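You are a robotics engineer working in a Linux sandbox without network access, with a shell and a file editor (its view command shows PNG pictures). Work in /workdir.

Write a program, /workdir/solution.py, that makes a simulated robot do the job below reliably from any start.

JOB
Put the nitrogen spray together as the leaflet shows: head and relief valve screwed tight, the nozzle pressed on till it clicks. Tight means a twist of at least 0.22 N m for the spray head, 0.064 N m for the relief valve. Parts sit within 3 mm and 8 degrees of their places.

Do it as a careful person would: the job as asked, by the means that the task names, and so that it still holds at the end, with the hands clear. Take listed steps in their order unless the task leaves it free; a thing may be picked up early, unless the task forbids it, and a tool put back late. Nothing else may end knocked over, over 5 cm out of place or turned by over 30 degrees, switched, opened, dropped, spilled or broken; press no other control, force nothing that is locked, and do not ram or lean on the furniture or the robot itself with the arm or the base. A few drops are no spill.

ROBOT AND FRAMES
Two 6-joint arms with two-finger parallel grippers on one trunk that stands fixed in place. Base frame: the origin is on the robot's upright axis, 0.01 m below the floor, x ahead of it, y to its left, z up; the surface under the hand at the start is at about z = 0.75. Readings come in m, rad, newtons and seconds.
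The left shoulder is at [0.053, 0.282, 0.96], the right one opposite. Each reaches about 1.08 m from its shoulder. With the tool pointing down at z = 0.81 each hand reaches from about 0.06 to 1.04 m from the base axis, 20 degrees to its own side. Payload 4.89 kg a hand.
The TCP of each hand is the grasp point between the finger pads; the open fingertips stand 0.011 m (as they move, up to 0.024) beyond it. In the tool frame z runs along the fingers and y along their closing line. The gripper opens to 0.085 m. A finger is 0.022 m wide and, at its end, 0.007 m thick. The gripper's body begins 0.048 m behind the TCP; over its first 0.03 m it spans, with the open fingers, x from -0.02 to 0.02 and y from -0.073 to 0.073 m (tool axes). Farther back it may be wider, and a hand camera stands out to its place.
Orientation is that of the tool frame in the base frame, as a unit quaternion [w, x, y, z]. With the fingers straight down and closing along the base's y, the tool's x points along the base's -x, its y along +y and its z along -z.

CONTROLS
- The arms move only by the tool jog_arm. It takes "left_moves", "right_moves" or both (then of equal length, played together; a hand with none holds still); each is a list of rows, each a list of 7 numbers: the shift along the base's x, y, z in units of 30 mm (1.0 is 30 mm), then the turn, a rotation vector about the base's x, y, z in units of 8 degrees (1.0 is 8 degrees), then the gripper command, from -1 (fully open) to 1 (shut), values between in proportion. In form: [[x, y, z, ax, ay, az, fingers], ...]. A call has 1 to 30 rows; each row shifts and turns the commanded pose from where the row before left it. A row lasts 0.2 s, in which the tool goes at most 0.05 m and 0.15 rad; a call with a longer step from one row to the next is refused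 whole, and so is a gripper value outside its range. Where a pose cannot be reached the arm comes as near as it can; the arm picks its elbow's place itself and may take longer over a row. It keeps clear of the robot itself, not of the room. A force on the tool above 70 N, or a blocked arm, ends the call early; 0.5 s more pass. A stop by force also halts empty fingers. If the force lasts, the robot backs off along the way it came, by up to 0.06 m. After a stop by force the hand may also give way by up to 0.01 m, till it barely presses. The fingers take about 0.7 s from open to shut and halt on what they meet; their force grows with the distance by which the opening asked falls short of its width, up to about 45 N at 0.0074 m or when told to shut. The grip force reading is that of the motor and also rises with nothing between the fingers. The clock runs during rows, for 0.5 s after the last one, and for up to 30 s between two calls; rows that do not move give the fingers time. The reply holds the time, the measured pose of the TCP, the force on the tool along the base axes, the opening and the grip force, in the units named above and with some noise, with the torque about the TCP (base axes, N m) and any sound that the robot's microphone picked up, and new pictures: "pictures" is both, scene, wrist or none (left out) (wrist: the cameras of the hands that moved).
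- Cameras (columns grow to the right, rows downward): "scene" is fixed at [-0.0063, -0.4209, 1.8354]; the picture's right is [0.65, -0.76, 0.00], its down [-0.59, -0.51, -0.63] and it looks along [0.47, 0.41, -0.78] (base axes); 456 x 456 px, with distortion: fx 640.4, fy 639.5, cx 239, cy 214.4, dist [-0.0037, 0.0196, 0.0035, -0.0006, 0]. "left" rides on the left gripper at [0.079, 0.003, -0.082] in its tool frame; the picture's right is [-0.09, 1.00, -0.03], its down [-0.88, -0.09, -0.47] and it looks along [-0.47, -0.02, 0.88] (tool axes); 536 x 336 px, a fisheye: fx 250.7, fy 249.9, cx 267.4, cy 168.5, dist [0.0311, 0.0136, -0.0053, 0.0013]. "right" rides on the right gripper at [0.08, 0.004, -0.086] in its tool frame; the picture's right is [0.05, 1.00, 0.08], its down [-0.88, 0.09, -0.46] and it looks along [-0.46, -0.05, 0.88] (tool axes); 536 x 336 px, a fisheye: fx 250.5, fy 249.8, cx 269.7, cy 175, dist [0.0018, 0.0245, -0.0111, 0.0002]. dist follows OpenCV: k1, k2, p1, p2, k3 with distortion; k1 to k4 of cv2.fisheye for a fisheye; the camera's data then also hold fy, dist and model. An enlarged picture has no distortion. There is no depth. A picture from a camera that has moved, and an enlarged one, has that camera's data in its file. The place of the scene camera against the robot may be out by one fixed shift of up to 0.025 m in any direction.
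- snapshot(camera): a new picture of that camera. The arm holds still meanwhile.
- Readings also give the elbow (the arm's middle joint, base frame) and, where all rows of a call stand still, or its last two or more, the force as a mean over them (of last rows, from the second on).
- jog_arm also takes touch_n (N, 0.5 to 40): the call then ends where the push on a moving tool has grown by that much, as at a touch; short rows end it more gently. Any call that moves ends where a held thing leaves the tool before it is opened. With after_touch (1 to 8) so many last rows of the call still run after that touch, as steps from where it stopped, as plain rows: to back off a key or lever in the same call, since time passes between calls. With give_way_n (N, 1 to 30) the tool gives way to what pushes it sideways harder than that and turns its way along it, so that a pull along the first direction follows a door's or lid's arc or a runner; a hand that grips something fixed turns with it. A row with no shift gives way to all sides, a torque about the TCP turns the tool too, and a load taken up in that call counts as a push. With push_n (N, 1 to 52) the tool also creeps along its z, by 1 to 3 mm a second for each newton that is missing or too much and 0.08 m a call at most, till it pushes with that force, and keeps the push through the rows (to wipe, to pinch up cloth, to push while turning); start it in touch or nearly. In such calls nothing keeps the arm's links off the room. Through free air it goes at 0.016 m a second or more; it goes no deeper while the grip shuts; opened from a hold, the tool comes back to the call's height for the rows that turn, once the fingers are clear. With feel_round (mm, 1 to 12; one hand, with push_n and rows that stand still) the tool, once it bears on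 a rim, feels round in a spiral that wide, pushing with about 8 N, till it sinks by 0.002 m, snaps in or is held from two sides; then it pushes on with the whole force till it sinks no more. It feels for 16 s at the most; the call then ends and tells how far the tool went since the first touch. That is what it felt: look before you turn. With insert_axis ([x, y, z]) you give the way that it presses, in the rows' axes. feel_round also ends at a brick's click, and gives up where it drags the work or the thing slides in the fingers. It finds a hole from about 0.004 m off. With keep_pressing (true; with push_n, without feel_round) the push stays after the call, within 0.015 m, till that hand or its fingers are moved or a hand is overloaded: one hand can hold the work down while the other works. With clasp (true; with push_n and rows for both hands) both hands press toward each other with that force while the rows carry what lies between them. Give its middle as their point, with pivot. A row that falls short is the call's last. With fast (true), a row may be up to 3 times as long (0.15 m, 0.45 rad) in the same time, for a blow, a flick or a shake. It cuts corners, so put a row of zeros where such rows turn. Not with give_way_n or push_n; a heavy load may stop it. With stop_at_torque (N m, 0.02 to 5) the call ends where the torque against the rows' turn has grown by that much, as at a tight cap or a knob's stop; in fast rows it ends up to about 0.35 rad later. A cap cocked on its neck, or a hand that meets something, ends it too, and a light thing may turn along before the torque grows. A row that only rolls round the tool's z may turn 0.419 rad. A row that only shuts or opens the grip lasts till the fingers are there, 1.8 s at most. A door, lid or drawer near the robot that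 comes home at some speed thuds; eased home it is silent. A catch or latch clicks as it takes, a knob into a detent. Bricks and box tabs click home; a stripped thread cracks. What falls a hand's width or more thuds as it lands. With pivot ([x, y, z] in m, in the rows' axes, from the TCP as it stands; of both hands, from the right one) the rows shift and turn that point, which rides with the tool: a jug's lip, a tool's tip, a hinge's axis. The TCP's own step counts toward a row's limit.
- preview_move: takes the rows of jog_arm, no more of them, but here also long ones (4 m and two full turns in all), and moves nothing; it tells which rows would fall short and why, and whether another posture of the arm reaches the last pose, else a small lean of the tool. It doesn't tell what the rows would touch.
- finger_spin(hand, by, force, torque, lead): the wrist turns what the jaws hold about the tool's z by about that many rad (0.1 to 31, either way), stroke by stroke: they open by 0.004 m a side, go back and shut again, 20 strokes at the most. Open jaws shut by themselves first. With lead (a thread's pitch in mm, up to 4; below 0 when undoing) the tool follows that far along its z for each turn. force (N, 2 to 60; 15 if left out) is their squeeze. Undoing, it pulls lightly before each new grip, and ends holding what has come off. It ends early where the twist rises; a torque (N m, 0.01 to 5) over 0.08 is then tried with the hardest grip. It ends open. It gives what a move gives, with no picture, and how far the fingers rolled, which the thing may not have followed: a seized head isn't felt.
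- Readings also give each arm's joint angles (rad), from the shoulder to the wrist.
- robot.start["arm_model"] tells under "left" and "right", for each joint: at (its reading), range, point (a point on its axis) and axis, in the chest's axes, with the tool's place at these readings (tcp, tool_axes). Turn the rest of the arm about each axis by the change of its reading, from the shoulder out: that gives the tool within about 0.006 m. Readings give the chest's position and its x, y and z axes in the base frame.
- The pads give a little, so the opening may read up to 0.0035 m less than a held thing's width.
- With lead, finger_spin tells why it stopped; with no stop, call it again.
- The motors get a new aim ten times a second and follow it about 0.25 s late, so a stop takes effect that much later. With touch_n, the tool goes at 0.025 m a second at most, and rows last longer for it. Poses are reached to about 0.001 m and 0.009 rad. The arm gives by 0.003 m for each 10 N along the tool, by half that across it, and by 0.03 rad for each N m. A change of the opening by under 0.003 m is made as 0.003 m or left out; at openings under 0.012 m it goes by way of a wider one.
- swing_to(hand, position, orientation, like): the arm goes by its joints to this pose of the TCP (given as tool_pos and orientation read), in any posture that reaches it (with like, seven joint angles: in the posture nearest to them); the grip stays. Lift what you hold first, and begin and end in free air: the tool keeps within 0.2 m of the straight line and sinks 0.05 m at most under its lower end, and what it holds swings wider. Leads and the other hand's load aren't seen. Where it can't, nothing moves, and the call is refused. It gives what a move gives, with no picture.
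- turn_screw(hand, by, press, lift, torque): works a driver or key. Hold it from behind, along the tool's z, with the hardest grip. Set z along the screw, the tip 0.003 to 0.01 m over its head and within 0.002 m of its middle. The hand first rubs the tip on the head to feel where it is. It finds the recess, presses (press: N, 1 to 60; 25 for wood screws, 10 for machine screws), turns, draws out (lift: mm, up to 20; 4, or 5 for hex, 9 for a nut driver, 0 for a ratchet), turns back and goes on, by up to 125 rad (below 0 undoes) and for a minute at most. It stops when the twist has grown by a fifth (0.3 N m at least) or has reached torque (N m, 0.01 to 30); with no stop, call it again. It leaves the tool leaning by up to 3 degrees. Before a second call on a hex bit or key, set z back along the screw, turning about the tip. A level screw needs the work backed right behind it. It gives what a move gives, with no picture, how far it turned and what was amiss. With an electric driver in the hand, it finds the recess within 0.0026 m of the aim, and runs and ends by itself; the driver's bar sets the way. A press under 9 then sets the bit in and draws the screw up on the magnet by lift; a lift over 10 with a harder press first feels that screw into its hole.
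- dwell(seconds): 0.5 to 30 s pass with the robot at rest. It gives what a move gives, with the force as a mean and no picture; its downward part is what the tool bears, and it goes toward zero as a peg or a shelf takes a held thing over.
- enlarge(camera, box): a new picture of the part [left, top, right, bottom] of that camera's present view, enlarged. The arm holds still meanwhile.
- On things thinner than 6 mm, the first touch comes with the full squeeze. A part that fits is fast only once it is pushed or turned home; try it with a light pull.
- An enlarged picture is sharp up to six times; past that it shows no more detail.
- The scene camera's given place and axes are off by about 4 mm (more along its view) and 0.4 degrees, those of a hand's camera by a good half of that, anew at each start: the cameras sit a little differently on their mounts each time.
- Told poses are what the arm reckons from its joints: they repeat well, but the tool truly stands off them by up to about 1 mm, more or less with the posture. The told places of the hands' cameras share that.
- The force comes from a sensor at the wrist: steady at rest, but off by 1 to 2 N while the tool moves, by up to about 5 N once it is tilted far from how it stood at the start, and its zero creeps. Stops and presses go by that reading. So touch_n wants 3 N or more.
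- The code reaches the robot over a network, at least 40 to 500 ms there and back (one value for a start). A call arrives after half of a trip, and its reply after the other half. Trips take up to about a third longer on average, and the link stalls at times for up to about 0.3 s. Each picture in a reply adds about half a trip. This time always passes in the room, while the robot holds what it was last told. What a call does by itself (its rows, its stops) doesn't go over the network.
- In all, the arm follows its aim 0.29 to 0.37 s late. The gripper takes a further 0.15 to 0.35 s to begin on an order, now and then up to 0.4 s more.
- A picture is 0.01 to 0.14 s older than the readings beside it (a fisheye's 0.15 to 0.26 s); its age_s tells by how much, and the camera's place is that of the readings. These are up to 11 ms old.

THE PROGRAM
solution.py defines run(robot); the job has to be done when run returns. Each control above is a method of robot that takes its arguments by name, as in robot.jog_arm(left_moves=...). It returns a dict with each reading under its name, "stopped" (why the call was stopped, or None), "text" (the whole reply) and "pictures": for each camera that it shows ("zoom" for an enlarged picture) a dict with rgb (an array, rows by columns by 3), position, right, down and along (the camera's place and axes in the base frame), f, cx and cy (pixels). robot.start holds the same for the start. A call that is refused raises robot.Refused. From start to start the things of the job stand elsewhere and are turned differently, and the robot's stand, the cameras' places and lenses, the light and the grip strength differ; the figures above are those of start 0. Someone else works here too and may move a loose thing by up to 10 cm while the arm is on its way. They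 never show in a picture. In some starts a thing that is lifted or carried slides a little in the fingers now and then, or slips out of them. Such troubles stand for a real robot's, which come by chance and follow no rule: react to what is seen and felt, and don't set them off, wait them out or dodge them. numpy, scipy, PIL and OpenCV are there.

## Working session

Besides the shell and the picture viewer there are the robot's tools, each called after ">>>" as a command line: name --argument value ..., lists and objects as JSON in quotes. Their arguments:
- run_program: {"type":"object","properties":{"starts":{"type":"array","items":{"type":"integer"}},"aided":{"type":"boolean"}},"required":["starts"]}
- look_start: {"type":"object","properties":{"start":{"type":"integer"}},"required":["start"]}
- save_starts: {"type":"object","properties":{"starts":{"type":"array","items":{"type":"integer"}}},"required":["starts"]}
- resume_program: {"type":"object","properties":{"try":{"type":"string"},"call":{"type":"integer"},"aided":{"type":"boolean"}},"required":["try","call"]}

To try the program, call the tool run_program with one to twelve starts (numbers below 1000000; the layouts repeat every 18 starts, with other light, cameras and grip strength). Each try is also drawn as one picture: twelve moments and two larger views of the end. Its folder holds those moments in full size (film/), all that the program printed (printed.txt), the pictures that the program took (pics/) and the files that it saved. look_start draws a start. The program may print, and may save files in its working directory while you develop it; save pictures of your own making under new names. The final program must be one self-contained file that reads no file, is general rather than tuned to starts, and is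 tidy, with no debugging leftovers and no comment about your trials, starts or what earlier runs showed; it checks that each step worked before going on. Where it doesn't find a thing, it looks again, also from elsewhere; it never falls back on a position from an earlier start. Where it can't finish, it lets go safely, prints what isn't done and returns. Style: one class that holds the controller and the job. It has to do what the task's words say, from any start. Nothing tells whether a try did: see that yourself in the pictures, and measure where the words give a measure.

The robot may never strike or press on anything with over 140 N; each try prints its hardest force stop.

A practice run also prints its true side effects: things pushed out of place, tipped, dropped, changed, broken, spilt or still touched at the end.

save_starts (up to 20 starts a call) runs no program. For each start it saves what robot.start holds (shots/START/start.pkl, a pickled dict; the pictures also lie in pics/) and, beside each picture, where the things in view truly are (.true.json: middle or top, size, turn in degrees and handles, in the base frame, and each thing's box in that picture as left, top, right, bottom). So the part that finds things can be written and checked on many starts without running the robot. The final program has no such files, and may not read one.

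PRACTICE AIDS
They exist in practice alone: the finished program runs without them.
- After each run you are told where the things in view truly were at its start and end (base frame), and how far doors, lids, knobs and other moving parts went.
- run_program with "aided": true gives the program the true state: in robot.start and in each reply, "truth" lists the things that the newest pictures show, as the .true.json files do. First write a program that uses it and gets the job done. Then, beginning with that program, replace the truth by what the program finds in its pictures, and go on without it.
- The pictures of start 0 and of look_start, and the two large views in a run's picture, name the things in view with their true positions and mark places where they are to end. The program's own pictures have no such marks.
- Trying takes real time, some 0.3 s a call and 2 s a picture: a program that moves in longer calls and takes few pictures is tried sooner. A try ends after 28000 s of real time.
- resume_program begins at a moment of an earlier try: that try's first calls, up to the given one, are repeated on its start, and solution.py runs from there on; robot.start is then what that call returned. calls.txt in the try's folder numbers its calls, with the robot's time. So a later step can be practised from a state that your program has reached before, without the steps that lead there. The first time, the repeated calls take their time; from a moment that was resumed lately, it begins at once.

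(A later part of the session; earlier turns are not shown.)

```bash
cd /workdir/dev && cat m2.py
```

```text
    # ---------------------------------------------------------------- pictures

    def zoom(self, hand, point, size):
        """A view from the hand's camera round a point, about size metres wide."""
        lens = self.arms[hand].lens
        ray = placed(inv(self.tool(hand) @ self.arms[hand].mount), point)
        middle = [lens["cx"], lens["cy"]] + lens["f"] * unit(ray[:2]) * np.arctan2(norm(ray[:2]), ray[2])
        limit = np.array(lens["rgb"].shape[1::-1])
        half = int(np.clip(lens["f"] * np.arctan(size / 2 / norm(ray)), 43, limit.min() / 2))
        left, top = np.clip(middle.astype(int) - half, 0, limit - 2 * half).tolist()
        picture = self.call("enlarge", camera=hand, box=[left, top, left + 2 * half, top + 2 * half])["pictures"]["zoom"]
        near = [each for each in HANDS if each == hand or norm(self.tool(each)[:3, 3] - point) < 0.2]
        return Record(
            hand=hand, camera=camera_pose(picture), f=picture["f"], middle=np.array([picture["cx"], picture["cy"]]),
            rgb=cv2.GaussianBlur(np.float32(picture["rgb"]), (0, 0), 0.8), tints={},
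            grippers=[piece(placed(self.tool(each), corners)).faces
                      for each in near for corners in hand_boxes(self.width(each))])

    def viewpoints(self, hand, point, distance, rises=(72, 55, 38), ignore=()):
        """Tool poses from which the camera looks at the point, their lines of sight, and how cramped each line is."""
        sights = directions(12, rises)
        steps = np.linspace(0.015, distance, 40)[:, None]
        ray = point + steps[..., None] * sights
        room = np.minimum(self.gap(ray, ignore), self.arm_gap(OTHER[hand], ray)) / np.minimum(steps / 2, 0.025)
        cramped = 1 - np.clip(room.min(axis=0), -0.5, 1)
        axes = axes_of(-directions(6, (70, 52, 35))[:, None], heading(angles(12))).reshape(-1, 3, 3)
        local = -sights @ axes
        inward = np.arctan2(-local[..., 0], local[..., 2])
        which, sight = np.nonzero((inward > radians(2)) & (inward < radians(21)) & (abs(local[..., 1]) < 0.42))
        poses = pose_of(point + distance * sights[sight] - axes[which] @ self.arms[hand].mount[:3, 3], axes[which])
        usable = (self.posture(hand, poses).slack > 0.05) & (poses[:, 2, 3] > self.floor + 0.11)
        return poses[usable], sights[sight][usable], cramped[sight][usable]

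    def look_round(self, hand, point, size, ignore=()):
        """Close views of a point from three sides."""
        poses, sights, cramped = self.viewpoints(hand, point, 0.23, ignore=ignore)
        penalty, views = 3 * cramped + self.random.uniform(0, 0.2, len(poses)), []
        for _ in range(3):
            index = self.go_to_best(hand, poses, self.effort(hand, poses) + penalty)
            if index is None:
                break
            views.append(self.zoom(hand, point, size))
            penalty += 8 * np.maximum(0.75 - norm(sights - sights[index]), 0)
        return views

    def balance_white(self, hand, views):
        """Takes the brighter half of wide views, which is table, for neutral."""
        colours = np.vstack([view.rgb[::6, ::6].reshape(-1, 3) for view in views]) + 1
        colours = colours[colours.max(axis=1) < 250]
        colours = colours[colours.sum(axis=1) > np.median(colours.sum(axis=1))]
        self.arms[hand].white = np.median(colours / colours.mean(axis=1, keepdims=True), axis=0)

    def tint(self, view, name):
        """How much each pixel has the named colour, from 0 to 1."""
        if name not in view.tints:
            red, green, blue = np.moveaxis(np.log(view.rgb / self.arms[view.hand].white + 12), -1, 0)
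            warm, yellow, bright = red - green, green - blue, np.maximum(np.maximum(red, green), blue)
            measure = {
                "brass": lambda: np.minimum(yellow - 0.3, 0.4 + 0.2 * yellow - warm),
                "red": lambda: warm - 0.25 * np.maximum(yellow, 0) - 0.33,
                "blue": lambda: -1.5 * (yellow + 0.4 * warm + 0.38),
                "board": lambda: -3 * (yellow + warm + 0.16),
                "dark": lambda: (np.percentile(bright[::4, ::4], 60) - bright - 0.6) / 3,
            }[name]()
            view.tints[name] = np.float32(np.clip(0.5 + 2 * measure, 0, 1))
        return view.tints[name]

    def eye(self, view):
        return view.camera @ self.arms[view.hand].correction

    def project(self, view, points):
        eye = self.eye(view)
        ray = (points - eye[:3, 3]) @ eye[:3, :3]
        return view.middle + view.f * ray[..., :2] / np.maximum(ray[..., 2:], 1e-3)

    def rays(self, view, pixels):
        return unit(np.insert((pixels - view.middle) / view.f, 2, 1, axis=-1) @ self.eye(view)[:3, :3].T)

    def sees(self, view, points, ignore=()):
        """Whether each point is in the picture, clear of the grippers and of the things not to be ignored."""
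        pixels, eye = self.project(view, points), self.eye(view)[:3, 3]
        seen = ((pixels > 3) & (pixels < np.array(view.rgb.shape[1::-1]) - 4)).all(axis=1)
        for faces in view.grippers:
            seen[seen] = ~hidden_by(faces, eye, points[seen])
        ray = points[seen] + np.geomspace(0.003, 0.13, 12)[:, None, None] * unit(eye - points[seen])
        seen[seen] = self.gap(ray, ignore).min(axis=0) > -0.001
        return seen

    def vote(self, views, points, tint, ignore=()):
        """Per view and point: 1 where the picture has the tint there, 0 where not, NaN where it is not seen."""
        votes = np.full((len(views), len(points)), np.nan)
        for row, view in zip(votes, views):
            seen = self.sees(view, points, ignore)
            column, line = np.round(self.project(view, points[seen])).astype(int).T
            row[seen] = self.tint(view, tint)[line, column] > 0.5
        return votes

    def clouds(self, views, tint, low, high, step, radius, ignore=()):
        """Clusters of the cells between two corners that have the tint in the views; the densest first."""
        cells = [np.zeros((0, 3))]
        for view in views:
            eye = self.eye(view)[:3, 3]
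            far = norm((low + high) / 2 - eye)
            skip = max(1, int(0.8 * step * view.f / far))
            rays = self.rays(view, skip * np.argwhere(self.tint(view, tint)[::skip, ::skip] > 0.5)[:, ::-1])
            for distance in np.arange(0.05, far + norm(high - low) / 2, step):
                points = eye + distance * rays
                cells.append(points[((points > low) & (points < high)).all(axis=1)])
        shape = ((high - low) / step).astype(int) + 1
        numbers = np.unique(np.ravel_multi_index(((np.vstack(cells) - low) / step).astype(int).T, shape))
        cells = low + step * (np.column_stack(np.unravel_index(numbers, shape)) + 0.5)
        cells = cells[sum(ndimage.map_coordinates(self.tint(view, tint), self.project(view, cells).T[::-1], order=0) > 0.5
                          for view in views) >= 2]
        votes = self.vote(views, cells, tint, ignore)
        needed = np.maximum(2, 0.7 * np.isfinite(votes).sum(axis=0))
        cells = cells[(np.nansum(votes, axis=0) >= needed) & (self.gap(cells, ignore) > 0.002)]
        while len(cells) > 5:
            some = cells[::1 + len(cells) // 500]
            centre = some[KDTree(some).query_ball_point(some, radius, return_length=True).argmax()]
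            for _ in range(3):
                cloud = cells[norm(cells - centre) < radius]
                centre = cloud.mean(axis=0)
            yield cloud
            cells = cells[norm(cells - centre) > radius + 0.015]

    # ---------------------------------------------------------------- fitting shapes to pictures

    def whole(self, name):
        return [name, *self.fitted] if name == "canister" else [name]

    def outline(self, view, name, pose, count=None):
        """Per piece, of the first count: its tint, visible points of its outline and their normals in the picture."""
        eye = placed(inv(pose), self.eye(view)[:3, 3]) / self.scale
        pieces, points, normals, owners = self.shapes[name][:count], [], [], []
        for index, part in enumerate(pieces):
            if part.outlined:
                pixels = self.project(view, placed(pose, self.scale * part.points))
                loop = cv2.convexHull(np.float32(pixels), returnPoints=False)[:, 0]
                loop = np.append(loop, loop[0])
                sides = np.diff(pixels[loop], axis=0)
                length = np.append(0, np.cumsum(norm(sides)))
                stops = np.linspace(0, length[-1], int(np.clip(length[-1] / 6, 8, 80)) + 2)[1:-1]
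                points += [np.stack([np.interp(stops, length, part.points[loop, k]) for k in range(3)], axis=1)]
                normals += [unit(sides[np.searchsorted(length, stops) - 1] @ [[0, -1], [1, 0]])]
                owners += [index] * len(stops)
        points, normals, owners = np.vstack(points), np.vstack(normals), np.array(owners)
        seen = self.sees(view, placed(pose, self.scale * points), self.whole(name))
        for index, part in enumerate(pieces):
            if part.faces is not None:
                others = seen & (owners != index)
                seen[others] = ~hidden_by(part.faces, eye, points[others])
        return [(pieces[index].tint, self.scale * points[seen & (owners == index)], normals[seen & (owners == index)])
                for index in np.unique(owners[seen])]

    def edges(self, view, outline, pose, reach):
        """Rows of outline point, normal, the picture's edge along that normal, and its weight: 0 if there is none."""
        rows = [np.zeros((0, 7))]
        for tint, points, normals in outline:
            span = int(np.clip(reach * view.f / norm(placed(pose, points[0]) - view.camera[:3, 3]), 4, 100))
            steps = np.arange(-span - 1, span + 2)
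            pixels = self.project(view, placed(pose, points))
            across = pixels[:, None] + steps[:, None] * normals[:, None]
            aside = 1.5 * (normals @ [[0, 1], [-1, 0]])[:, None]
            colour = sum(sample(view.rgb, across + k * aside) for k in (-1, 0, 1)) / 3
            strength = norm(colour[:, 2:] - colour[:, :-2]) / (norm(colour.mean(axis=1))[:, None] + 40)
            if tint:
                amount = sample(self.tint(view, tint), across)
                fall = ndimage.uniform_filter1d(amount[:, :-2] - amount[:, 2:], 5, axis=1)
                strength = (strength + 0.5 * fall) * np.clip(fall / 0.06, 0, 1)
            best = 1 + (strength * np.exp(-(steps[1:-1] / span) ** 2))[:, 1:-1].argmax(axis=1)
            before, peak, after = (strength[np.arange(len(best)), best + k] for k in (-1, 0, 1))
            fine = np.clip((after - before) / np.maximum(4 * peak - 2 * before - 2 * after, 1e-6), -1, 1)
            rows.append(np.column_stack([points, normals, dot(normals, pixels) + best - span + fine,
                                         (peak > 0.035) * (1.0 if tint else 0.4)]))
        return np.vstack(rows)

    def misfit(self, view, pose, rows):
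        return dot(rows[:, 3:5], self.project(view, placed(pose, rows[:, :3]))) - rows[:, 5]

    def fit(self, name, pose, views, freedom=ANY_WAY, reaches=(4, 3, 2, 1.2, 0.7, 0, 0), count=None):
        """Moves the pose till the outline lies on the pictures' edges, sought within each reach (mm) in turn.

        Gives the pose and its match: the share of the outline that lies on edges.
        """
        for turn, reach in enumerate(reaches):
            if turn % 3 == 0:
                outlines = [self.outline(view, name, pose, count) for view in views]
            found = [self.edges(view, outline, pose, reach / 1000) for view, outline in zip(views, outlines)]
            trust, pivot = np.vstack(found)[:, 6], self.middle(name, pose)
            if np.count_nonzero(trust) < 8:
                return Record(pose=pose, match=0.0)
            errors, slopes = [], []
            for view, rows in zip(views, found):
                errors += [self.misfit(view, pose, rows)]
                pull = np.column_stack([self.misfit(view, shifted(pose, 1e-5 * e), rows) - errors[-1] for e in (X, Y, Z)])
                slopes += [1e5 * np.hstack([pull, np.cross(placed(pose, rows[:, :3]) - pivot, pull) / 0.02])]
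            errors, slopes, step = np.concatenate(errors), np.vstack(slopes) @ freedom.T, np.zeros(len(freedom))
            for _ in range(4):
                weights = trust / (1 + ((errors + slopes @ step) / max(1.0, 1.5 * reach)) ** 2)
                step = -np.linalg.solve(slopes.T * weights @ slopes + 1e6 * np.eye(len(freedom)),
                                        slopes.T @ (weights * errors))
            motion = step @ freedom
            pose = pose_of(pivot + motion[:3], turned(motion[3:] / 0.02)) @ shifted(pose, -pivot)
        return Record(pose=pose, match=np.mean((trust > 0) * np.exp(-((errors + slopes @ step) / 2.5) ** 2)))

    def guesses(self, name, views, near):
        """Rough poses of a loose part, from where its colour shows near a point."""
        thing = THINGS[name]
        reach = self.metres(35 + 0.6 * thing.span)
        low, high = np.maximum(near - reach, [-9, -9, self.floor - 0.008]), near + reach
        radius = {"valve": 0.016, "nozzle": 0.016}.get(name, self.metres(0.7 * thing.span))
        clouds = self.clouds(views, thing.pieces[0].tint, low, high, 0.003 if name == "head" else 0.002, radius, [name])
        for cloud in itertools.islice(clouds, 2):
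            if name == "tube":
                a, b = cloud[self.random.integers(len(cloud), size=(2, 100))]
                on_line = norm(np.cross(cloud[:, None] - a, unit(b - a + 1e-9))) < 0.004
                lengths = [len(np.unique((cloud[on] @ unit(way) / 0.004).round())) for on, way in zip(on_line.T, b - a)]
                rod = cloud[on_line[:, np.argmax(lengths + 0.001 * on_line.sum(axis=0))]]
                centre = rod.mean(axis=0)
                longest = np.linalg.svd(rod - centre, full_matrices=False)[2][0]
                yield [pose_of(centre + tip * way, axes_of(way, X + 0.1 * Y)) for way in (longest, -longest)
                       for along in [(rod - centre) @ way] for tip in (along.min(), *along.max() - self.metres([89, 116]))]
            else:
                ways = directions(4, [65]) if name == "ring" else np.vstack([directions(10, [0]), -Z])
                yield pose_of(cloud.mean(axis=0) - self.metres(thing.middle) * ways, axes_of(ways, X + Z))

    def recognise(self, name, views, guesses, freedom=ANY_WAY):
        """The best fit that any of the rough poses leads to."""
        def best(fits, count):
            return sorted(fits, key=lambda fit: -fit.match)[:count]

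        if {"head", "nozzle"} & set(self.whole(name)):
            if name != "canister":
                bodies = [self.fit(name, pose, views, reaches=(9, 7, 5, 3, 2, 1), count=1) for pose in guesses]
                body = best(bodies, 1)[0].pose
                guesses = [body, body @ pose_of(self.metres(1.9 * THINGS[name].middle * Z), axes_of(-Z, X))]
            fits = [self.fit(name, pose, views, freedom, (4, 2, 1)) for body in guesses for pose in spun(body, angles(30))]
        else:
            fits = [self.fit(name, pose, views, freedom, (7, 5, 3, 2, 1)) for pose in guesses]
        return best([self.fit(name, fit.pose, views, freedom) for fit in best(fits, 4)], 1)[0]
```

```bash
cd /workdir/dev && cat m3.py
```

```text
    # ---------------------------------------------------------------- finding things

    def overview(self, centre):
        """Wide views of the table round a point, from high up, three with each hand."""
        views = []
        for hand in HANDS:
            self.park(OTHER[hand])
            side = np.sign(self.arms[hand].base[1]) * Y
            for back, out in ((0.16, 0.15), (0.08, 0.26), (0, 0.15)):
                place = [centre[0] - back, centre[1], 1.1] + out * side
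                pulls = np.arange(0, 0.3, 0.02)
                poses = pose_of(place + pulls[:, None] * unit((self.arms[hand].base - place) * (1 - Z)), axes_of(-Z, side))
                if self.go_to_best(hand, poses, pulls) is not None:
                    views.append(self.zoom(hand, np.array([*centre[:2], 0.75]) + 0.1 * side, 0.55))
        return views

    def find_board(self, views):
        """Pose of the large blue-green patch on the table, or None."""
        for hand in {view.hand for view in views}:
            self.balance_white(hand, [view for view in views if view.hand == hand])
        cells = grid([0.4, -0.6, 0.75], [1.05, 0.6, 0.751], 0.006)[:, :, 0]
        covered = np.zeros(cells.shape[:2], bool)
        for view in views:
            board = np.float32((self.tint(view, "board") > 0.5) & (self.tint(view, "dark") < 0.6))
            covered |= cv2.remap(board, np.float32(self.project(view, cells)), None, cv2.INTER_NEAREST) > 0
        patches, count = ndimage.label(ndimage.binary_opening(covered, iterations=3))
        if count == 0:
            return None
        patch = cells[patches == 1 + np.bincount(patches.ravel())[1:].argmax()]
        middle, sides, angle = cv2.minAreaRect(np.float32(patch[:, :2]))
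        if not 0.35 < max(sides) < 0.65:
            return None
        return spun(pose_of([*middle, 0.75]), radians(angle + 90 * (sides[1] > sides[0])))

    def find_bores(self, views):
        """Dark round openings high over the board, such as the canister's and the tube stand's."""
        cells = placed(self.poses["board"], grid([-0.22, -0.17, 0.075], [0.22, 0.17, 0.145], 0.004))
        rim = 0.0135 * heading(angles(8))
        contrast = []
        for view in views:
            light = np.log(view.rgb.mean(axis=2) + 12)
            around = [sample(light, self.project(view, cells.reshape(len(cells), -1, 3) + off))
                      for off in [*rim, *(0.3 * rim[::2])]]
            step = (np.min(around[:8], axis=0) - np.max(around[8:], axis=0)).reshape(cells.shape[:3])
            contrast.append(ndimage.maximum_filter(np.clip(step, 0, 1), (3, 3, 1)))
        score, bores = ndimage.gaussian_filter(np.sqrt(contrast).mean(axis=0), 1), []
        while score.max() > 0.35 and len(bores) < 2:
            bores.append(cells[np.unravel_index(score.argmax(), score.shape)])
            score[norm((cells - bores[-1])[..., :2]) < 0.04] = 0
        return sorted(bores, key=lambda bore: -bore[2])

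    def find_leaflet(self, views):
        """Half-spaces that enclose the leaning leaflet, from its print seen in pairs of pictures; or None."""
        sift, points = cv2.SIFT_create(contrastThreshold=0.02), [np.zeros((0, 3))]
        marks = [sift.detectAndCompute(cv2.convertScaleAbs(view.rgb[..., 1], alpha=160 / np.median(view.rgb)), None)
                 for view in views]
        for pair in itertools.combinations([k for k, mark in enumerate(marks) if len(mark[0]) > 2], 2):
            matches = cv2.BFMatcher().knnMatch(marks[pair[0]][1], marks[pair[1]][1], k=2)
            matches = [(a.queryIdx, a.trainIdx) for a, b in matches if a.distance < 0.8 * b.distance]
            if matches:
                a, b = (self.rays(views[k], np.array([marks[k][0][i].pt for i in column]))
                        for k, column in zip(pair, zip(*matches)))
                first, second = (self.eye(views[k])[:3, 3] for k in pair)
                across = np.cross(a, b)
                depth = dot(np.cross(second - first, b), across) / (dot(across, across) + 1e-12)
                points.append((first + depth[:, None] * a)[abs(unit(across) @ (second - first)) < 0.004])
        points = np.vstack(points)
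        local = placed(inv(self.poses["board"]), points)
        points = points[(abs(local[:, 2] - 0.16) < 0.14) & (norm(local) < 0.65) & (abs(local[:, 1]) > 0.13)]
        if len(points) < 30:
            return None
        a, b, c = points[self.random.integers(len(points), size=(3, 300))]
        near = abs(dot(points[:, None] - a, unit(np.cross(b - a, c - a) + 1e-9 * Z))) < 0.005
        points = points[near[:, near.sum(axis=0).argmax()]]
        middle = points.mean(axis=0)
        normal = np.linalg.eigh(np.cov(points.T))[1][:, 0]
        normal *= np.sign(normal[2])
        if len(points) < 30 or normal[2] > 0.8:
            return None
        along = unit(np.cross(normal, Z))
        back = np.cross(along, Z)
        low, high = np.sort(points @ along)[[2, -3]]
        spare = max(LEAFLET_WIDTH - high + low, 0.03)
        top = max(self.floor + LEAFLET_HEIGHT, np.sort(points[:, 2])[-3] + 0.015)
        rear = back @ middle + (top - middle[2]) * normal[2] / norm(normal[:2]) + 0.06
        return np.array([[*normal, normal @ middle + 0.002], [*along, high + spare], [*-along, spare - low],
                         [*Z, top], [*back, rear]])

    def calibrate(self, hand, views):
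        """Corrects the camera's place on the hand till its views of the canister's bore agree.

        Gives the bore's middle and the things' scale.
        """
        self.park(OTHER[hand])
        arm, canister, found = self.arms[hand], self.poses["canister"], []
        bore = self.middle("canister", canister)

        def add(view):
            fit = self.fit("canister", canister, [view], SHIFT, (10, 8, 5, 3, 1, 0, 0))
            if fit.match > 0.7:
                found.append((view, self.edges(view, self.outline(view, "canister", fit.pose), fit.pose, 0)))
            return fit.match > 0.7

        def misfits(x):
            arm.correction = pose_of(x[:3], turned(x[3:6]))
            pose = shifted(canister, x[6:9]) @ np.diag([1 + x[9], 1 + x[9], 1, 1])
            return np.concatenate([self.misfit(view, pose, rows) * np.sqrt(60 / len(rows)) for view, rows in found]
                                  + [x[:6] * 2000])

        poses, _, cramped = self.viewpoints(hand, bore, 0.17, ignore=["canister"])
        penalty, good = 5 * cramped, 0
        for _ in range(9):
            index = self.go_to_best(hand, poses, 0.3 * self.effort(hand, poses) + penalty) if good < 5 else None
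            if index is None:
                break
            good += add(self.zoom(hand, bore, 0.09))
            penalty += (poses[:, :3, :3] * poses[index, :3, :3]).sum(axis=1) @ [1, 1, 4]
        for view in views:
            if view.hand == hand:
                add(view)
        if len(found) < 4:
            raise RuntimeError(f"the {hand} camera has too few views of the canister")
        x = least_squares(misfits, np.zeros(10), loss="soft_l1").x
        misfits(x)
        return np.append(bore + x[6:9], self.scale * (1 + x[9]))

    def note_furniture(self, views):
        """Finds board, canister and leaflet in wide views; tells whether all three were there."""
        board = self.find_board(views)
        if board is None:
            return False
        self.poses["board"] = board
        bores, leaflet = self.find_bores(views), self.find_leaflet(views)
        if len(bores) < 2 or leaflet is None:
            return False
        self.leaflet = leaflet
        board = self.fit("board", board, views, UPRIGHT, (20, 15, 10, 6, 4)).pose
        self.note("board", spun(board, pi * (placed(inv(board), bores[1])[0] > 0)))
        self.note("canister", pose_of(bores[0] - self.metres(THINGS["canister"].middle * Z)))
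        return True

    def survey(self):
        """Finds everything on the table and calibrates both hand cameras."""
        for hand in HANDS:
            self.rise(hand, max(1.11 - self.tool(hand)[2, 3], 0), step=0.03, rest=3)
        ahead = np.array([0.72, 0, 0.75])
        board = self.find_board([self.zoom(hand, ahead, 1.0) for hand in HANDS])
        for aside in (0, 0.08, -0.08, 0.16, -0.16):
            views = self.overview(ahead + (aside + (0 if board is None else board[1, 3])) * Y - abs(aside) / 2 * X)
            if self.note_furniture(views):
                break
            board = self.find_board(views)
        else:
            raise RuntimeError("the board, the canister or the leaflet was not found")
        *bore, self.scale = np.mean([self.calibrate(hand, views) for hand in HANDS[::-1]], axis=0)
        self.note("canister", pose_of(bore - self.metres(THINGS["canister"].middle * Z)))
        board = self.fit("board", self.poses["board"], views, UPRIGHT, (10, 6, 4, 0)).pose
        self.note("board", shifted(board, (self.poses["canister"] - board)[2, 3] * Z))
        leaflet = self.find_leaflet(views)
        if leaflet is not None:
            self.leaflet = leaflet
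        for name in ("head", "nozzle", "valve", "tube", "ring"):
            any(self.inspect(name, place) for place in self.candidates(name, views))

    def candidates(self, name, views):
        """A few places at which wide views may show the thing, the likeliest first."""
        if name == "canister" and not self.fitted:
            return self.find_bores(views)[:1]
        thing = THINGS["ring" if name == "canister" else name]
        low, high = {"canister": (0.085, 0.12), "head": (0.008, 0.04)}.get(name, (-0.008, 0.07))
        clouds = self.clouds(views, thing.pieces[0].tint, np.array([0.2, -0.75, self.floor + low]),
                             np.array([1.15, 0.75, self.floor + high]), 0.004 if name == "head" else 0.0025,
                             self.metres(0.7 * thing.span) if name != "nozzle" else 0.014, self.whole(name))
        return [cloud.mean(axis=0) for cloud in itertools.islice(clouds, 3)]

    def inspect(self, name, near, expected=None):
        """Looks closely for the thing near a point, and notes its pose if it is there."""
        size = self.metres(THINGS[name].span * 1.3 + (60 if expected is None else 30))
        for hand in self.nearer_first(near):
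            self.park(OTHER[hand])
            views = self.look_round(hand, near, size, self.whole(name))
            if len(views) >= 2:
                break
        else:
            return False
        if name == "canister":
            place = shifted(self.poses[name], (near - self.poses[name][:3, 3]) * (1 - Z))
            best = self.recognise(name, views, [place], SLIDE_AND_TURN if "head" in self.fitted else SLIDE)
        else:
            if expected is not None and norm((expected - self.seat(name, "loose"))[:3, 3]) < 0.02:
                self.note(name, expected)
                views = self.track_canister(views, 2) or views
            best = Record(match=0.0) if expected is None else self.fit(name, expected, views)
            for guesses in self.guesses(name, views, near) if best.match < 0.6 else ():
                best = max(best, self.recognise(name, views, guesses), key=lambda fit: fit.match)
                if best.match > 0.6:
                    break
        if best.match > GOOD_MATCH:
            self.note(name, best.pose)
        return best.match > GOOD_MATCH

    def search(self, name):
        """Finds a thing whose place is not known, looking ever wider."""
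        centre = self.poses.get(name, self.poses["board"])[:3, 3]
        for off in ([0, 0, 0], [0.05, 0.05, 0], [0.05, 0.3, 0], [0.05, -0.3, 0], [-0.2, 0.2, 0], [-0.2, -0.2, 0]):
            views = self.overview(np.clip(centre + off, [0.5, -0.4, 0], [0.85, 0.4, 1]))
            if any(self.inspect(name, place) for place in self.candidates(name, views)):
                return
            centre = self.poses["board"][:3, 3]
        raise RuntimeError(f"the {name} was not found")
```

```bash
cd /workdir/dev && cat m4.py
```

```text
    # ---------------------------------------------------------------- handling parts

    def seat(self, name, level):
        """The part's pose on its seat, at one of the seat's heights."""
        seat = THINGS[name].seat
        under = self.poses[seat.on]
        return pose_of(placed(under, self.metres([seat.x, 0, getattr(seat, level)])), axes_of(Z, under[:3, 0]))

    def is_seated(self, name, level="loose"):
        """Whether the part stands straight on its seat, no higher than the given level."""
        pose = self.poses[name]
        off = (pose - self.seat(name, level))[:3, 3]
        return norm(off[:2]) < 0.003 and -0.01 < off[2] < 0.0018 and pose[2, 2] > np.cos(radians(7))

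    def holds(self, pose, place):
        """Tool poses in the part's frame that grip it by a handle, and what speaks against each."""
        width, front, aside = self.metres([place.width, place.front, RING_WALL * (place.kind == "wall")])
        frame = np.eye(4)
        if place.kind == "endwise":
            frame = pose_of(width / 2 * Z, axes_of(heading(bearing(pose[2, :3]) + pi / 2), Z))
        elif place.kind == "spout":
            frame = pose_of(self.metres(SPOUT_ROOT), axes_of(SPOUT_AXIS, Z))
        pose = pose @ frame
        if place.kind == "wall":
            sides, tilts = heading(angles(24)), [90]
        elif abs(pose[2, 2]) > 0.85:
            sides, tilts = heading(angles(24)), [90, 70] if pose[2, 2] > 0 else [-45]
        else:
            sides, tilts = [unit(pose[2, :3] * (1 - Z))], place.tilts
        holds, costs = [], []
        for side, tilt, flip in itertools.product(sides, radians(tilts), (1, -1)):
            cos, sin = np.cos(tilt), np.sin(tilt)
            along = -sin * Z - cos * side
            corner = placed(pose, (front + HALF_FINGER * cos * (1 + np.sign(tilt))) * Z)
            depths = np.clip(corner[2] - self.floor + self.metres([0, 8]) - 0.001, 0.002, HALF_FINGER)
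            for depth in [HALF_FINGER] if len(sides) > 1 else np.unique(depths):
                tip = (front + HALF_FINGER * cos) * Z + (HALF_FINGER * abs(sin) - depth) * side + aside * np.cross(Z, side)
                holds.append(pose_of(tip - finger_length(width) * along, axes_of(along, flip * (sin * side - cos * Z))))
                costs.append(0.5 * abs(tilt - radians(90 if len(sides) > 1 else 45)) + 0.5 * (flip < 0) - 100 * depth)
        return frame @ holds, np.array(costs)

    def spins(self, name, way):
        """Turns about the seat's axis with which the part can be put on in this grip, the best first."""
        hand, spins = way.hand, angles(36)
        clear, loose = (spun(self.seat(name, level), spins) @ way.hold for level in ("clear", "loose"))
        high, low = shifted(clear, 0.025 * Z), shifted(loose, way.early * Z)
        room = np.min([self.elbow_room(hand, poses, way.width + spare, [name])
                       for poses, spare in ((high, 0), (low, 0), (low, 0.011))], axis=0)
        cost = (0.3 * self.effort(hand, clear) - 60 * np.minimum(room, 0.02)
                - 2 * np.minimum(self.posture(hand, clear).slack, 0.5))
        order = np.argsort(cost + (name == "nozzle") * abs(wrap(spins)))
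        return spins[order][room[order] > 0]

    def grasps(self, name, pose, variety=0.0):
        """Ways to grip the part where it is, the best first; variety shuffles the order."""
        known, ways = self.poses[name], []
        self.note(name, pose)
        for rank, place in enumerate(THINGS[name].handles):
            holds, costs = self.holds(pose, place)
            width, early = self.metres([place.width, place.early])
            poses, ignore = pose @ holds, [name] if place.kind == "wall" else []
            for hand, spare in itertools.product(HANDS, (0.018, 0.008)):
                room = np.min([self.elbow_room(hand, shifted(poses, lift * Z), width + spare + 0.004, ignore)
                               for lift in (0, 0.015, 0.03, 0.05)], axis=0)
                free = (room > 0) & (self.elbow_room(hand, poses, width + 0.002, ignore) > 0)
                cost = (costs + rank + (spare < 0.01) + 0.15 * self.effort(hand, poses) - 40 * np.minimum(room, 0.012)
                        - np.minimum(self.posture(hand, poses).slack, 0.5) + self.random.uniform(0, variety, len(poses)))
                ways += [Record(hand=hand, hold=holds[k], width=width, opening=width + spare, early=early,
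                                to_mount=place.to_mount, cost=cost[k]) for k in np.flatnonzero(free)]
        self.note(name, known)
        return sorted(ways, key=lambda way: way.cost)

    def direct(self, name, ways):
        """Those grasps with which the part can go straight onto its seat."""
        return (way for way in ways if way.to_mount and len(self.spins(name, way)) > 1)

    def held_pose(self, hand):
        return self.tool(hand) @ inv(self.arms[hand].hold)

    def close_up(self, hand, name, pose):
        return self.zoom(hand, self.middle(name, pose), self.metres(1.2 * THINGS[name].span + 30))

    def pick(self, name, way):
        """From above the part: checks its place, grips and lifts it; tells whether the hand has it."""
        hand, arm, pose = way.hand, self.arms[way.hand], self.poses[name]
        round_from_above = name in ("ring", "valve", "tube") and abs(pose[2, 2]) > 0.85
        view = self.close_up(hand, name, pose)
        fit = max((self.fit(name, pose, [view], SLIDE if round_from_above else SLIDE_AND_TURN, reaches)
                   for reaches in ((2, 1.5, 1, 0, 0), (10, 8, 6, 4, 3, 2, 1, 0, 0))), key=lambda fit: fit.match)
        if fit.match < GOOD_MATCH:
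            return False
        self.note(name, fit.pose)
        grasp = fit.pose @ way.hold
        if self.elbow_room(hand, grasp[None], way.opening, [name])[0] < -0.003:
            return False
        if not self.lower_to(hand, grasp) or not self.close_on(hand, way.width) or self.rise(hand, 0.05):
            self.let_go(hand, way.opening)
            return False
        arm.held, arm.hold = name, way.hold
        return True

    def close_on(self, hand, width):
        """Shuts the fingers; tells whether they met something of this width."""
        return -min(0.004, 0.6 * width) < self.grip(hand, 0) - width < 0.003

    def lower_to(self, hand, goal):
        """Takes the open fingers straight down to a grasp; tells whether they got there, or nearly."""
        self.move(hand, shifted(goal, np.clip((self.tool(hand) - goal)[2, 3], 0, 0.035) * Z), step=0.008)
        if self.move(hand, goal, step=0.005, touch_n=5):
            short = (self.tool(hand) - goal)[2, 3]
            self.rise(hand, 0.001)
            return short < 0.002
        self.settle(hand, goal, 0.0006)
        return True

    def let_go(self, hand, opening=None):
        """Opens the fingers and lifts them clear."""
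        arm = self.arms[hand]
        if arm.held:
            self.poses[arm.held] = self.held_pose(hand)
            self.solids.pop(arm.held, None)
        arm.held = None
        self.grip(hand, opening or self.width(hand) + 0.011)
        self.rise(hand, 0.04)

    def put_down(self, hand):
        """Lays the held part on a free spot, if possible so that it can next go straight onto its seat."""
        arm, board = self.arms[hand], self.poses["board"]
        name, spots = arm.held, placed(board, grid([-0.2, -0.18, 0], [0.21, 0.19, 0.01], 0.06).reshape(-1, 3))
        body, choices = self.spheres(name, np.eye(4)), []
        for rank, rise in enumerate(radians(THINGS[name].rests)):
            across = heading(angles(12) + pi / 2)
            axes = axes_of(np.cos(rise) * heading(angles(12)) + np.sin(rise) * Z, np.array([across, -across]))
            poses = spun(pose_of(spots[:, None, None], axes).reshape(-1, 4, 4), pi / 2 - bearing(arm.hold[:3] @ [0.01, 0, 1, 0]))
            poses = shifted(poses, poses[:, :3, 3] - self.middle(name, poses))
            points = placed(poses, body[:, :3])
            drop = self.height(points * (1 - Z) + self.floor * Z)
            poses = shifted(poses, (self.floor - drop - points[..., 2] + body[:, 3]).max(axis=1)[:, None] * Z)
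            room = (self.gap(placed(poses, body[:, :3]), [name]) - body[:, 3]).min(axis=1)
            poses, room = (each[(room > 0.02) & (np.ptp(drop, axis=1) < 0.001)] for each in (poses, room))
            free = np.min([self.elbow_room(hand, shifted(poses @ arm.hold, lift * Z), self.width(hand) + 0.012, [name])
                           for lift in (0.002, 0.05)], axis=0) > 0
            cost = (rank + norm((poses - self.tool(hand))[:, :2, 3]) / 2 + norm((poses - board)[:, :2, 3])
                    - 3 * np.minimum(room, 0.07) + self.random.uniform(0, 0.1, len(poses)))
            choices += zip(cost[free], poses[free])
        poses = [pose for _, pose in sorted(choices, key=lambda choice: choice[0])]
        handy = (pose for pose in poses[:60] if any(self.direct(name, self.grasps(name, pose))))
        for pose in itertools.chain(itertools.islice(handy, 3), poses[:5]):
            if self.travel(hand, shifted(pose @ arm.hold, 0.03 * Z)):
                self.rise(hand, -0.036, step=0.002, touch_n=4)
                break
            if self.has_lost(hand):
                break
        self.let_go(hand)

    def has_lost(self, hand):
        return self.width(hand) < 0.001 or "left the tool" in (self.reading["stopped"] or "")

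    def side_view(self, hand, point, size):
        """A view of what the hand is doing at a point, taken by the other hand from across its own line of sight."""
        helper = OTHER[hand]
        own = unit((self.tool(hand) @ self.arms[hand].mount)[:3, 3] - point)
        ignore = [self.arms[hand].held, "canister", "ring", "tube"]
        options = [self.viewpoints(helper, point, distance, (38, 24), ignore) for distance in (0.26, 0.34, 0.45)]
        poses, sights, cramped = map(np.concatenate, zip(*options))
        cost = 0.5 * self.effort(helper, poses) + 3 * cramped + 3 * (sights @ own) ** 2 + 4 * norm(poses[:, :3, 3] - point)
        return [] if self.go_to_best(helper, poses, cost) is None else [self.zoom(helper, point, size)]

    def track_canister(self, views, needed=1):
        """Refits the canister with all that is on it; gives the views that show it, each made to agree with it."""
        freedom = SLIDE_AND_TURN if "head" in self.fitted else SLIDE
        pose, agreeing = self.fit("canister", self.poses["canister"], views, freedom, (4, 3, 3, 2, 2)).pose, []
        for view in views:
            sideways = axes_of(self.middle("canister", pose) - view.camera[:3, 3], X + Y).T[:2] @ SHIFT
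            fit = self.fit("canister", pose, [view], sideways, (3, 2, 1, 0, 0))
            if fit.match > 0.35:
                agreeing.append(Record(**{**vars(view), "camera": shifted(view.camera, (pose - fit.pose)[:3, 3])}))
        if len(agreeing) < needed:
            return []
        self.note("canister", pose)
        return agreeing

    def take_aim(self, hand):
        """Measures seat and held part in the same views; names the one that is not where it should be, if any."""
        arm, name, pose = self.arms[hand], self.arms[hand].held, self.held_pose(hand)
        self.note(name, pose)
        low, high = self.seat(name, "clear")[:3, 3] - 0.03 * Z, self.middle(name, pose)
        centre, size = (low + 2 * high) / 3 if name == "tube" else pose[:3, 3], self.metres(THINGS[name].span + 60)
        side = self.side_view(hand, centre, size)
        if name == "ring":
            del self.solids[name]
        views = [self.zoom(hand, centre, size), *side]
        if not self.track_canister(views):
            return "canister"
        x, y, z = self.tool(hand)[:3, :3].T
        between_pads = np.array([[*x, 0, 0, 0], [*y, 0, 0, 0], [*z, 0, 0, 0], [0, 0, 0, *y]])
        fit = self.fit(name, pose, views, between_pads)
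        if fit.match < 0.6:
            slides = itertools.product((-0.005, 0, 0.005), (-0.005, 0, 0.005), (-0.24, -0.16, -0.08, 0, 0.08, 0.16, 0.24))
            fits = [self.fit(name, self.tool(hand) @ pose_of([a, 0, b], turned(turn * Y)) @ inv(arm.hold), views,
                             between_pads, (5, 3, 2)) for a, b, turn in slides]
            again = self.fit(name, max(fits, key=lambda fit: fit.match).pose, views, between_pads)
            fit = again if again.match > fit.match + 0.05 else fit
        if fit.match < 0.35:
            return name
        arm.hold = inv(fit.pose) @ self.tool(hand)
        return None

    def put_on(self, name, way):
        """Carries the held part to its seat and sets it on; tells whether it went in."""
        hand, spin = way.hand, None
        for attempt in range(6):
            spins = self.spins(name, way)
            if spin not in spins:
                self.park(OTHER[hand])
                spin = next((spin for spin in spins[:9:3] if not self.has_lost(hand) and self.travel(
                    hand, shifted(spun(self.seat(name, "clear"), spin) @ way.hold, 0.02 * Z))), None)
            if spin is None or self.move(hand, spun(self.seat(name, "clear"), spin) @ way.hold, step=0.008, rest=3):
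                return False
            missing, way.hold = self.take_aim(hand), self.arms[hand].hold
            if missing == name or self.has_lost(hand):
                return False
            if missing:
                self.rise(hand, 0.04)
                self.search(missing)
                spin = None
            if spin not in self.spins(name, way):
                continue
            clear, mouth, loose = (spun(self.seat(name, level), spin) @ way.hold for level in ("clear", "mouth", "loose"))
            end = shifted(loose, way.early * Z)
            self.move(hand, clear, step=0.006)
            if not self.move(hand, shifted(mouth, 0.003 * Z), step=0.005, touch_n=5):
                for off in [0 * Z, *0.001 * heading(angles(4) + attempt)][:5 if attempt else 1]:
                    self.settle(hand, shifted(mouth, 0.0025 * Z + off), 0.0004)
                    self.rise(hand, (end - self.tool(hand))[2, 3] - 0.004, step=0.0012, touch_n=3.5)
                    if (self.tool(hand) - end)[2, 3] < min(0.5 * (mouth - loose)[2, 3], 0.004):
                        return True
                    self.rise(hand, (mouth - self.tool(hand))[2, 3] + 0.0025)
        self.rise(hand, (self.seat(name, "clear") - self.held_pose(hand))[2, 3] + 0.02)
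        return False

    def mount(self, name):
        """Brings a part from wherever it is onto its seat."""
        for attempt in range(12):
            if name not in self.solids:
                self.search(name)
            if self.is_seated(name):
                self.count_as_fitted(name)
                return
            ways = self.grasps(name, self.poses[name], 0.25 * attempt)
            direct = list(itertools.islice(self.direct(name, ways), 3))
            for way in direct + ways[:4]:
                self.park(OTHER[way.hand])
                self.grip(way.hand, way.opening)
                if self.travel(way.hand, shifted(self.poses[name] @ way.hold, 0.05 * Z), rest=5):
                    break
            else:
                way = None
            if way and self.pick(name, way):
                if any(way is each for each in direct) and self.put_on(name, way) or self.has_lost(way.hand):
                    self.let_go(way.hand)
                else:
                    self.park(OTHER[way.hand])
                    self.put_down(way.hand)
            self.look_again(name)
        raise RuntimeError(f"the {name} could not be set on its seat")

    def look_again(self, name):
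        """Looks for a part where it was last, and forgets its place if it is not there."""
        pose = self.poses[name]
        top = placed(pose, self.metres(100 * Z)) if name == "tube" and pose[2, 2] > 0.85 else self.middle(name, pose)
        if not self.inspect(name, top, pose):
            self.solids.pop(name, None)
```

```bash
cd /workdir/dev && cat m5.py dbg.py t1.py mk.sh o.sh ed.py
```

```text
    # ---------------------------------------------------------------- screwing and pressing

    def sweep(self, name, hand, front, opening):
        """The longest free run of tool poses round a seated part, from above, in the order of screwing it on."""
        pose = self.poses[name]
        poses = spun(pose_of(pose[:3, 3] + front * Z, axes_of(-Z, pose[:3, 0])), angles(72))
        poses = poses[np.argsort(self.posture(hand, poses).roll)]
        room = np.min([self.elbow_room(hand, shifted(poses, lift * Z), opening, [name]) for lift in (0, 0.045)], axis=0)
        runs, count = ndimage.label(room > 0)
        return poses[runs == 1 + np.bincount(runs, minlength=2)[1:].argmax()]

    def twist(self, hand, angle, pace, push, torque):
        """Turns the gripped part, by pace degrees a row, while bearing down; tells whether the torque was met."""
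        zero, rows = self.reading[f"{hand}_wrist_torque"][2], int(abs(angle) / radians(pace)) + 1
        for steps in np.array_split(np.full(rows, angle / rows), rows // 24 + 1):
            stopped = self.follow(hand, spun(self.tool(hand), np.cumsum([0, 0, 0, *steps])), rest=3,
                                  push_n=push, stop_at_torque=torque)
            if stopped or abs(self.reading[f"{hand}_wrist_torque"][2] - zero) > torque + 0.03:
                return "torque" in stopped or not stopped
        return False

    def ease(self, hand):
        """Takes the push off the tool."""
        self.rise(hand, ARM_GIVE * max(self.reading[f"{hand}_contact_force"][2], 0))

    def screw(self, name):
        """Turns a seated part down, stroke by stroke, till it is tight; tells whether it got tight.

        The hand bears down all the while, so that the canister's foot does not turn on the board.
        """
        thread = THINGS[name].thread
        width, front, opening = self.metres([thread.width, thread.front, thread.opening])
        front += finger_length(width)
        hand = max(self.nearer_first(self.poses[name][:3, 3]),
                   key=lambda hand: min(len(self.sweep(name, hand, front, opening)), 60))
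        self.park(OTHER[hand])
        self.grip(hand, opening)
        tight = False
        for stroke in range(16):
            poses = self.sweep(name, hand, front, opening)
            square = abs(poses[:-6, :3, 1] @ self.poses[name][:3, 0]) > (0.998 if name == "head" else -1)
            if not square.any():
                raise RuntimeError(f"there is no room to turn the {name}")
            start, angle = poses[square.argmax()], radians(5) * (len(poses) - 1 - square.argmax())
            if self.move(hand, start, rest=4) if stroke else not self.travel(hand, shifted(start, 0.04 * Z), rest=5):
                break
            hold = inv(self.poses[name]) @ start
            if not self.track_canister([self.zoom(hand, self.poses[name][:3, 3], 0.1)]):
                break
            if not self.lower_to(hand, self.poses[name] @ hold) or abs(self.grip(hand, 0) - width) > 0.004:
                break
            if tight:
                tight = self.twist(hand, radians(12), 0.5, thread.final_push, thread.final_torque) and "done"
            else:
                hold = inv(self.tool(hand)) @ self.poses[name]
                tight = self.twist(hand, angle, 5, thread.push, thread.drag)
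                turn = bearing((self.tool(hand) @ hold)[:3, 0]) - bearing(self.poses[name][:3, 0])
                sunk = min(self.metres(thread.pitch) * (-turn / (2 * pi) % 1),
                           (self.poses[name] - self.seat(name, "home"))[2, 3])
                self.note(name, shifted(spun(self.poses[name], turn), -sunk * Z))
                self.count_as_fitted(name)
            self.ease(hand)
            self.grip(hand, opening)
            if tight == "done":
                break
        self.let_go(hand, opening)
        return tight == "done"

import pickle, time, traceback
np.set_printoptions(precision=4, suppress=True, linewidth=190)
NAMES=dict(ring='sealing ring',tube='dip tube',head='spray head',valve='relief valve',nozzle='spray nozzle',canister='spray canister')
CEN=dict(ring=(0,0,2.5),tube=(0,0,58),head=(0,5.2,28),valve=(0,0,11),nozzle=(15.2,0,23.8),canister=(0,0,60.5))
def mm(v): return '['+' '.join('%.1f'%(1000*x) for x in np.ravel(v))+']'
def draw(s,v,items,size=300,txt=''):
    k=2; im=cv2.resize(np.clip(v.rgb*115/np.median(v.rgb),0,255).astype(np.uint8),None,fx=k,fy=k); A=[]
    for name,pose in items:
        r=s.edges(v,s.outline(v,name,pose),pose,0); px=(s.project(v,placed(pose,r[:,:3]))+.5)*k-.5; e=s.misfit(v,pose,r)
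        for p,ok,x in zip(px,r[:,6],e): cv2.circle(im,tuple((p*8).astype(int)),20,(0,255,0) if ok and abs(x)<2 else (255,0,255),-1,cv2.LINE_AA,3)
    im=cv2.resize(im,(size,size),interpolation=cv2.INTER_AREA); cv2.putText(im,txt,(3,12),0,.45,(255,255,0)); return im
class Debug(SprayAssembly):
    def __init__(s,robot):
        super().__init__(robot); s.T={t['name']:t for t in robot.start.get('truth') or []}; s.n=0; s.V=[]; s.k=0; s.fits=[]
    def p(s,*a): print('%4d %4.0fs'%(s.n,s.reading['time_s']),*a,file=open('log.txt','a'),flush=True)
    def state(s): return pickle.loads(pickle.dumps(s.state0()))
    def state0(s): return dict(reading={k:v for k,v in s.reading.items() if k!='pictures'},arms={h:Record(**{**vars(a),'lens':{**a.lens,'rgb':np.zeros(a.lens['rgb'].shape[:2]+(0,))}}) for h,a in s.arms.items()},scale=s.scale,poses=dict(s.poses),leaflet=s.leaflet,solids=dict(s.solids),shapes=dict(s.shapes),fitted=dict(s.fitted),T=s.T)
    def dump(s,tag,items,st,**kw):
        s.k+=1; f='%02d_%s'%(s.k,tag); V=s.V[-6:]
        pickle.dump(dict(st=st,views=[{**vars(v),'tints':{},'camera':v.cam0,'rgb':cv2.imencode('.jpg',v.rgb.round().astype(np.uint8),[1,97,7,0x111111])[1]} for v in V],**kw),open(f+'.pkl','wb'))
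        if V: cv2.imwrite(f+'.jpg',np.hstack([draw(s,v,items,400,f) for v in V])[...,::-1])
        return f
    def call(s,control,**a):
        r=super().call(control,**a); s.n+=1
        for t in r.get('truth') or []: s.T[t['name']]=t
        if r['stopped'] and 'as much as was asked' not in r['stopped']: s.p('STOP',r['stopped'][:110])
        ex=[l for l in r['text'].split('\n') if not l.startswith(('left','right','chest','time_s','taken')) and 'times; it has' not in l and 'stops so far' not in l and l!=r['stopped']]
        if ex: s.p('TEXT',ex)
        return r
    def zoom(s,*a):
        v=super().zoom(*a); v.cam0=v.camera; s.V.append(v); return v
    def fit(s,name,*a,**k):
        f=super().fit(name,*a,**k); s.fits.append((name,f,len(a)<4 and not k)); return f
    def err(s,name,pose):
        t=s.T.get(NAMES[name]); o='at %s ax %s'%(pose[:3,3].round(3),pose[:3,2].round(2))
        return o+(' err %s tilt %s'%(mm(placed(pose,s.metres(CEN[name]))-t['centre']),t['tilt']) if t else '')
    def st(s,h,tag=''):
        r=s.reading; s.p(tag,s.tool(h)[:3,3],'yaw %.1f'%np.degrees(bearing(s.tool(h)[:3,0])),'F',r[h+'_contact_force'],'T',r[h+'_wrist_torque'],'w',r[h+'_gripper_width'],r[h+'_finger_force'])
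    def overview(s,c):
        s.V=[]; r=super().overview(c); s.p('overview',len(r),s.dump('overview',[],s.state())); return r
    def calibrate(s,h,views):
        r=super().calibrate(h,views); t=s.T.get('spray canister'); s.p('cal',h,r,t and mm(r[:3]-[*t['centre'][:2],t['foot_top_z'][1]]),mm(s.arms[h].correction[:3,3])); return r
    def inspect(s,name,near,expected=None):
        s.V=[]; s.fits=[]; st=s.state(); r=super().inspect(name,near,expected)
        F=sorted([f for n,f,full in s.fits if full],key=lambda f:-f.match)
        f=s.dump('inspect_'+name,[(name,F[0].pose)] if F else [],st,name=name,near=near,expected=expected)
        alt=[g.match for g in F if g.pose[:3,2]@F[0].pose[:3,2]<.8]
        s.p(f,r,*(['m %.2f alt %.2f'%(F[0].match,max(alt+[0])),s.err(name,F[0].pose)] if F else ['nothing near',near])); return r
    def route(s,h,g):
        r=super().route(h,g)
        if r is None: s.p('no route',h,g[:3,3],s.clearance(h,np.array([s.tool(h),g])))
        return r
    def pick(s,name,way):
        s.V=[]; s.fits=[]; st=s.state(); p0=s.poses[name]; r=super().pick(name,way); F=max([f for n,f,_ in s.fits if n==name],key=lambda f:f.match)
        s.p(s.dump('pick_'+name,[(name,F.pose)],st,way=way),r,way.hand,'tilt %.0f cam %.1f open %.0f'%(np.degrees(np.arcsin(-way.hold[2,2])),way.hold[2,0],way.opening*1000),'m %.2f'%F.match,'moved',mm((F.pose-p0)[:3,3]),'w',s.width(way.hand),s.reading[way.hand+'_finger_force']); return r
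    def take_aim(s,h):
        s.V=[]; s.fits=[]; st=pickle.loads(pickle.dumps(s.state())); n=s.arms[h].held; p0=s.held_pose(h); c0=s.poses['canister']; r=super().take_aim(h); p=s.held_pose(h)
        s.p(s.dump('aim_'+n,[(n,p),('canister',s.poses['canister'])],st,hand=h),r,'can',[round(float(f.match),2) for k,f,_ in s.fits if k=='canister'],mm((s.poses['canister']-c0)[:2,3]),'part',[round(float(f.match),2) for k,f,full in s.fits if k==n and full],mm((p-p0)[:3,3]@s.tool(h)[:3,:3]),'%.1fdeg'%np.degrees(norm(turn_between(p,p0)))); return r
    def rise(s,h,by,**o):
        r=super().rise(h,by,**o); n=s.arms[h].held
        if by<0 and n and 'touch_n' in o: s.p('  touch' if r else '  no touch',n,mm((s.held_pose(h)-s.seat(n,'loose'))[:3,3]))
        return r
    def put_down(s,h):
        n=s.arms[h].held; super().put_down(h); s.p('put down',n,s.poses[n][:3,3])
    def mount(s,n):
        super().mount(n); s.p('MOUNTED',n,mm((s.poses[n]-s.seat(n,'loose'))[:3,3]),'cpu %.0f'%time.process_time()); pickle.dump(s.state(),open('state_%d.pkl'%s.n,'wb'))

    def twist(s,h,angle,pace,push,torque):
        a=s.tool(h); r0=s.posture(h,a[None]).roll[0]; r=super().twist(h,angle,pace,push,torque); b=s.tool(h)
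        s.p('  twist',r,'%.0f of %.0f'%(np.degrees(s.posture(h,b[None]).roll[0]-r0),np.degrees(angle)),'z %.1f'%((a[2,3]-s.floor)/s.scale*1000),mm((b-a)[:3,3]),'F',s.reading[h+'_contact_force'],'T',s.reading[h+'_wrist_torque'],'w',s.width(h)); return r
    def track_canister(s,views,needed=1):
        c0=s.poses['canister']; k=len(s.fits); r=super().track_canister(views,needed); c=s.poses['canister']
        if len(views)==1 and not s.arms[views[0].hand].held:
            s.V=views; t=s.T.get('spray canister')
            s.p('  ',s.dump('track',[('canister',c)],s.state()),[round(float(f.match),2) for _,f,_ in s.fits[k:]],mm((c-c0)[:2,3]),'%.1fdeg'%np.degrees(turn_between(c0,c)[2]),t and (t['yaw'],t['tilt']))
        return r
    def lower_to(s,h,g):
        r=super().lower_to(h,g); d=(s.tool(h)-g)[:3,3]
        if not r or norm(d)>.0012: s.p('  lower',r,mm(d),s.reading[h+'_contact_force'])
        return r
    def close_on(s,h,w):
        r=super().close_on(h,w); F=s.reading[h+'_contact_force']
        if not r or norm(np.array(F))>7: s.p('  close',r,'%.1f'%(w*1000),s.width(h),F)
        return r
    def restore(s,f):
        d=pickle.load(open('/workdir/runs/'+f,'rb')); st=d.get('st',d)
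        for k in 'arms scale poses leaflet solids shapes fitted'.split(): setattr(s,k,st[k])
        return d
    def tr(s,*ns):
        s.p('  TRUE',*['%s %s yaw %s tilt %s %s|'%(n,t['centre'],t['yaw'],t['tilt'],t['foot_top_z']) for n in ns for t in [s.T.get(NAMES[n])] if t])
def resumed(robot,f):
    st=int(f.split('start')[1].split('/')[0]); real=robot.start
    first=pickle.load(open('/workdir/shots/%d/start.pkl'%(st%18),'rb'))
    s=Debug(Record(start=first)); s.robot=robot; s.reading.update(real); s.T={}; return s,s.restore(f)

def run(robot):
    s=Debug(robot)
    try:
        s.survey()
        for n in ('ring','tube','head','valve','nozzle'):
            s.mount(n)
            if n in ('head','valve'):
                s.p('SCREWED',s.screw(n)); s.count_as_fitted(n,False); s.look_again(n); s.count_as_fitted(n); s.p('home?',mm((s.poses[n]-s.seat(n,'home'))[:3,3])); s.tr('canister','head',n); pickle.dump(s.state(),open('state_%d.pkl'%s.n,'wb'))
    except Exception: s.p(traceback.format_exc(limit=-2))
    for h in HANDS: s.park(h)
    print(''.join(open('log.txt').readlines()[-4:]))
#!/bin/bash
cd /workdir; cat dev/m[0-8].py dev/dbg.py - > solution.py; python3 -m py_compile solution.py
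#!/bin/bash
cd /workdir; cat dev/m[0-8].py dev/dbg.py dev/off.py - > /tmp/t.py; mkdir -p /tmp/off; cd /tmp/off; python3 /tmp/t.py
def sub(f,a,b,n=1):
    f='/workdir/dev/'+f+'.py'; s=open(f).read(); assert s.count(a)==n,(f,a,s.count(a)); open(f,'w').write(s.replace(a,b))
def redef(f,name,new):
    import re
    f='/workdir/dev/'+f+'.py'; s=open(f).read()
    m=re.search(r'^( *)def '+name+r'\(.*?(?=^\1(def |# -|@|[A-Z#])|\Z)',s,re.S|re.M); assert m,name
    tail=m.group(0)[len(m.group(0).rstrip('\n')):]
    open(f,'w').write(s[:m.start()]+(new.strip('\n')+tail if new else '')+s[m.end():])
```

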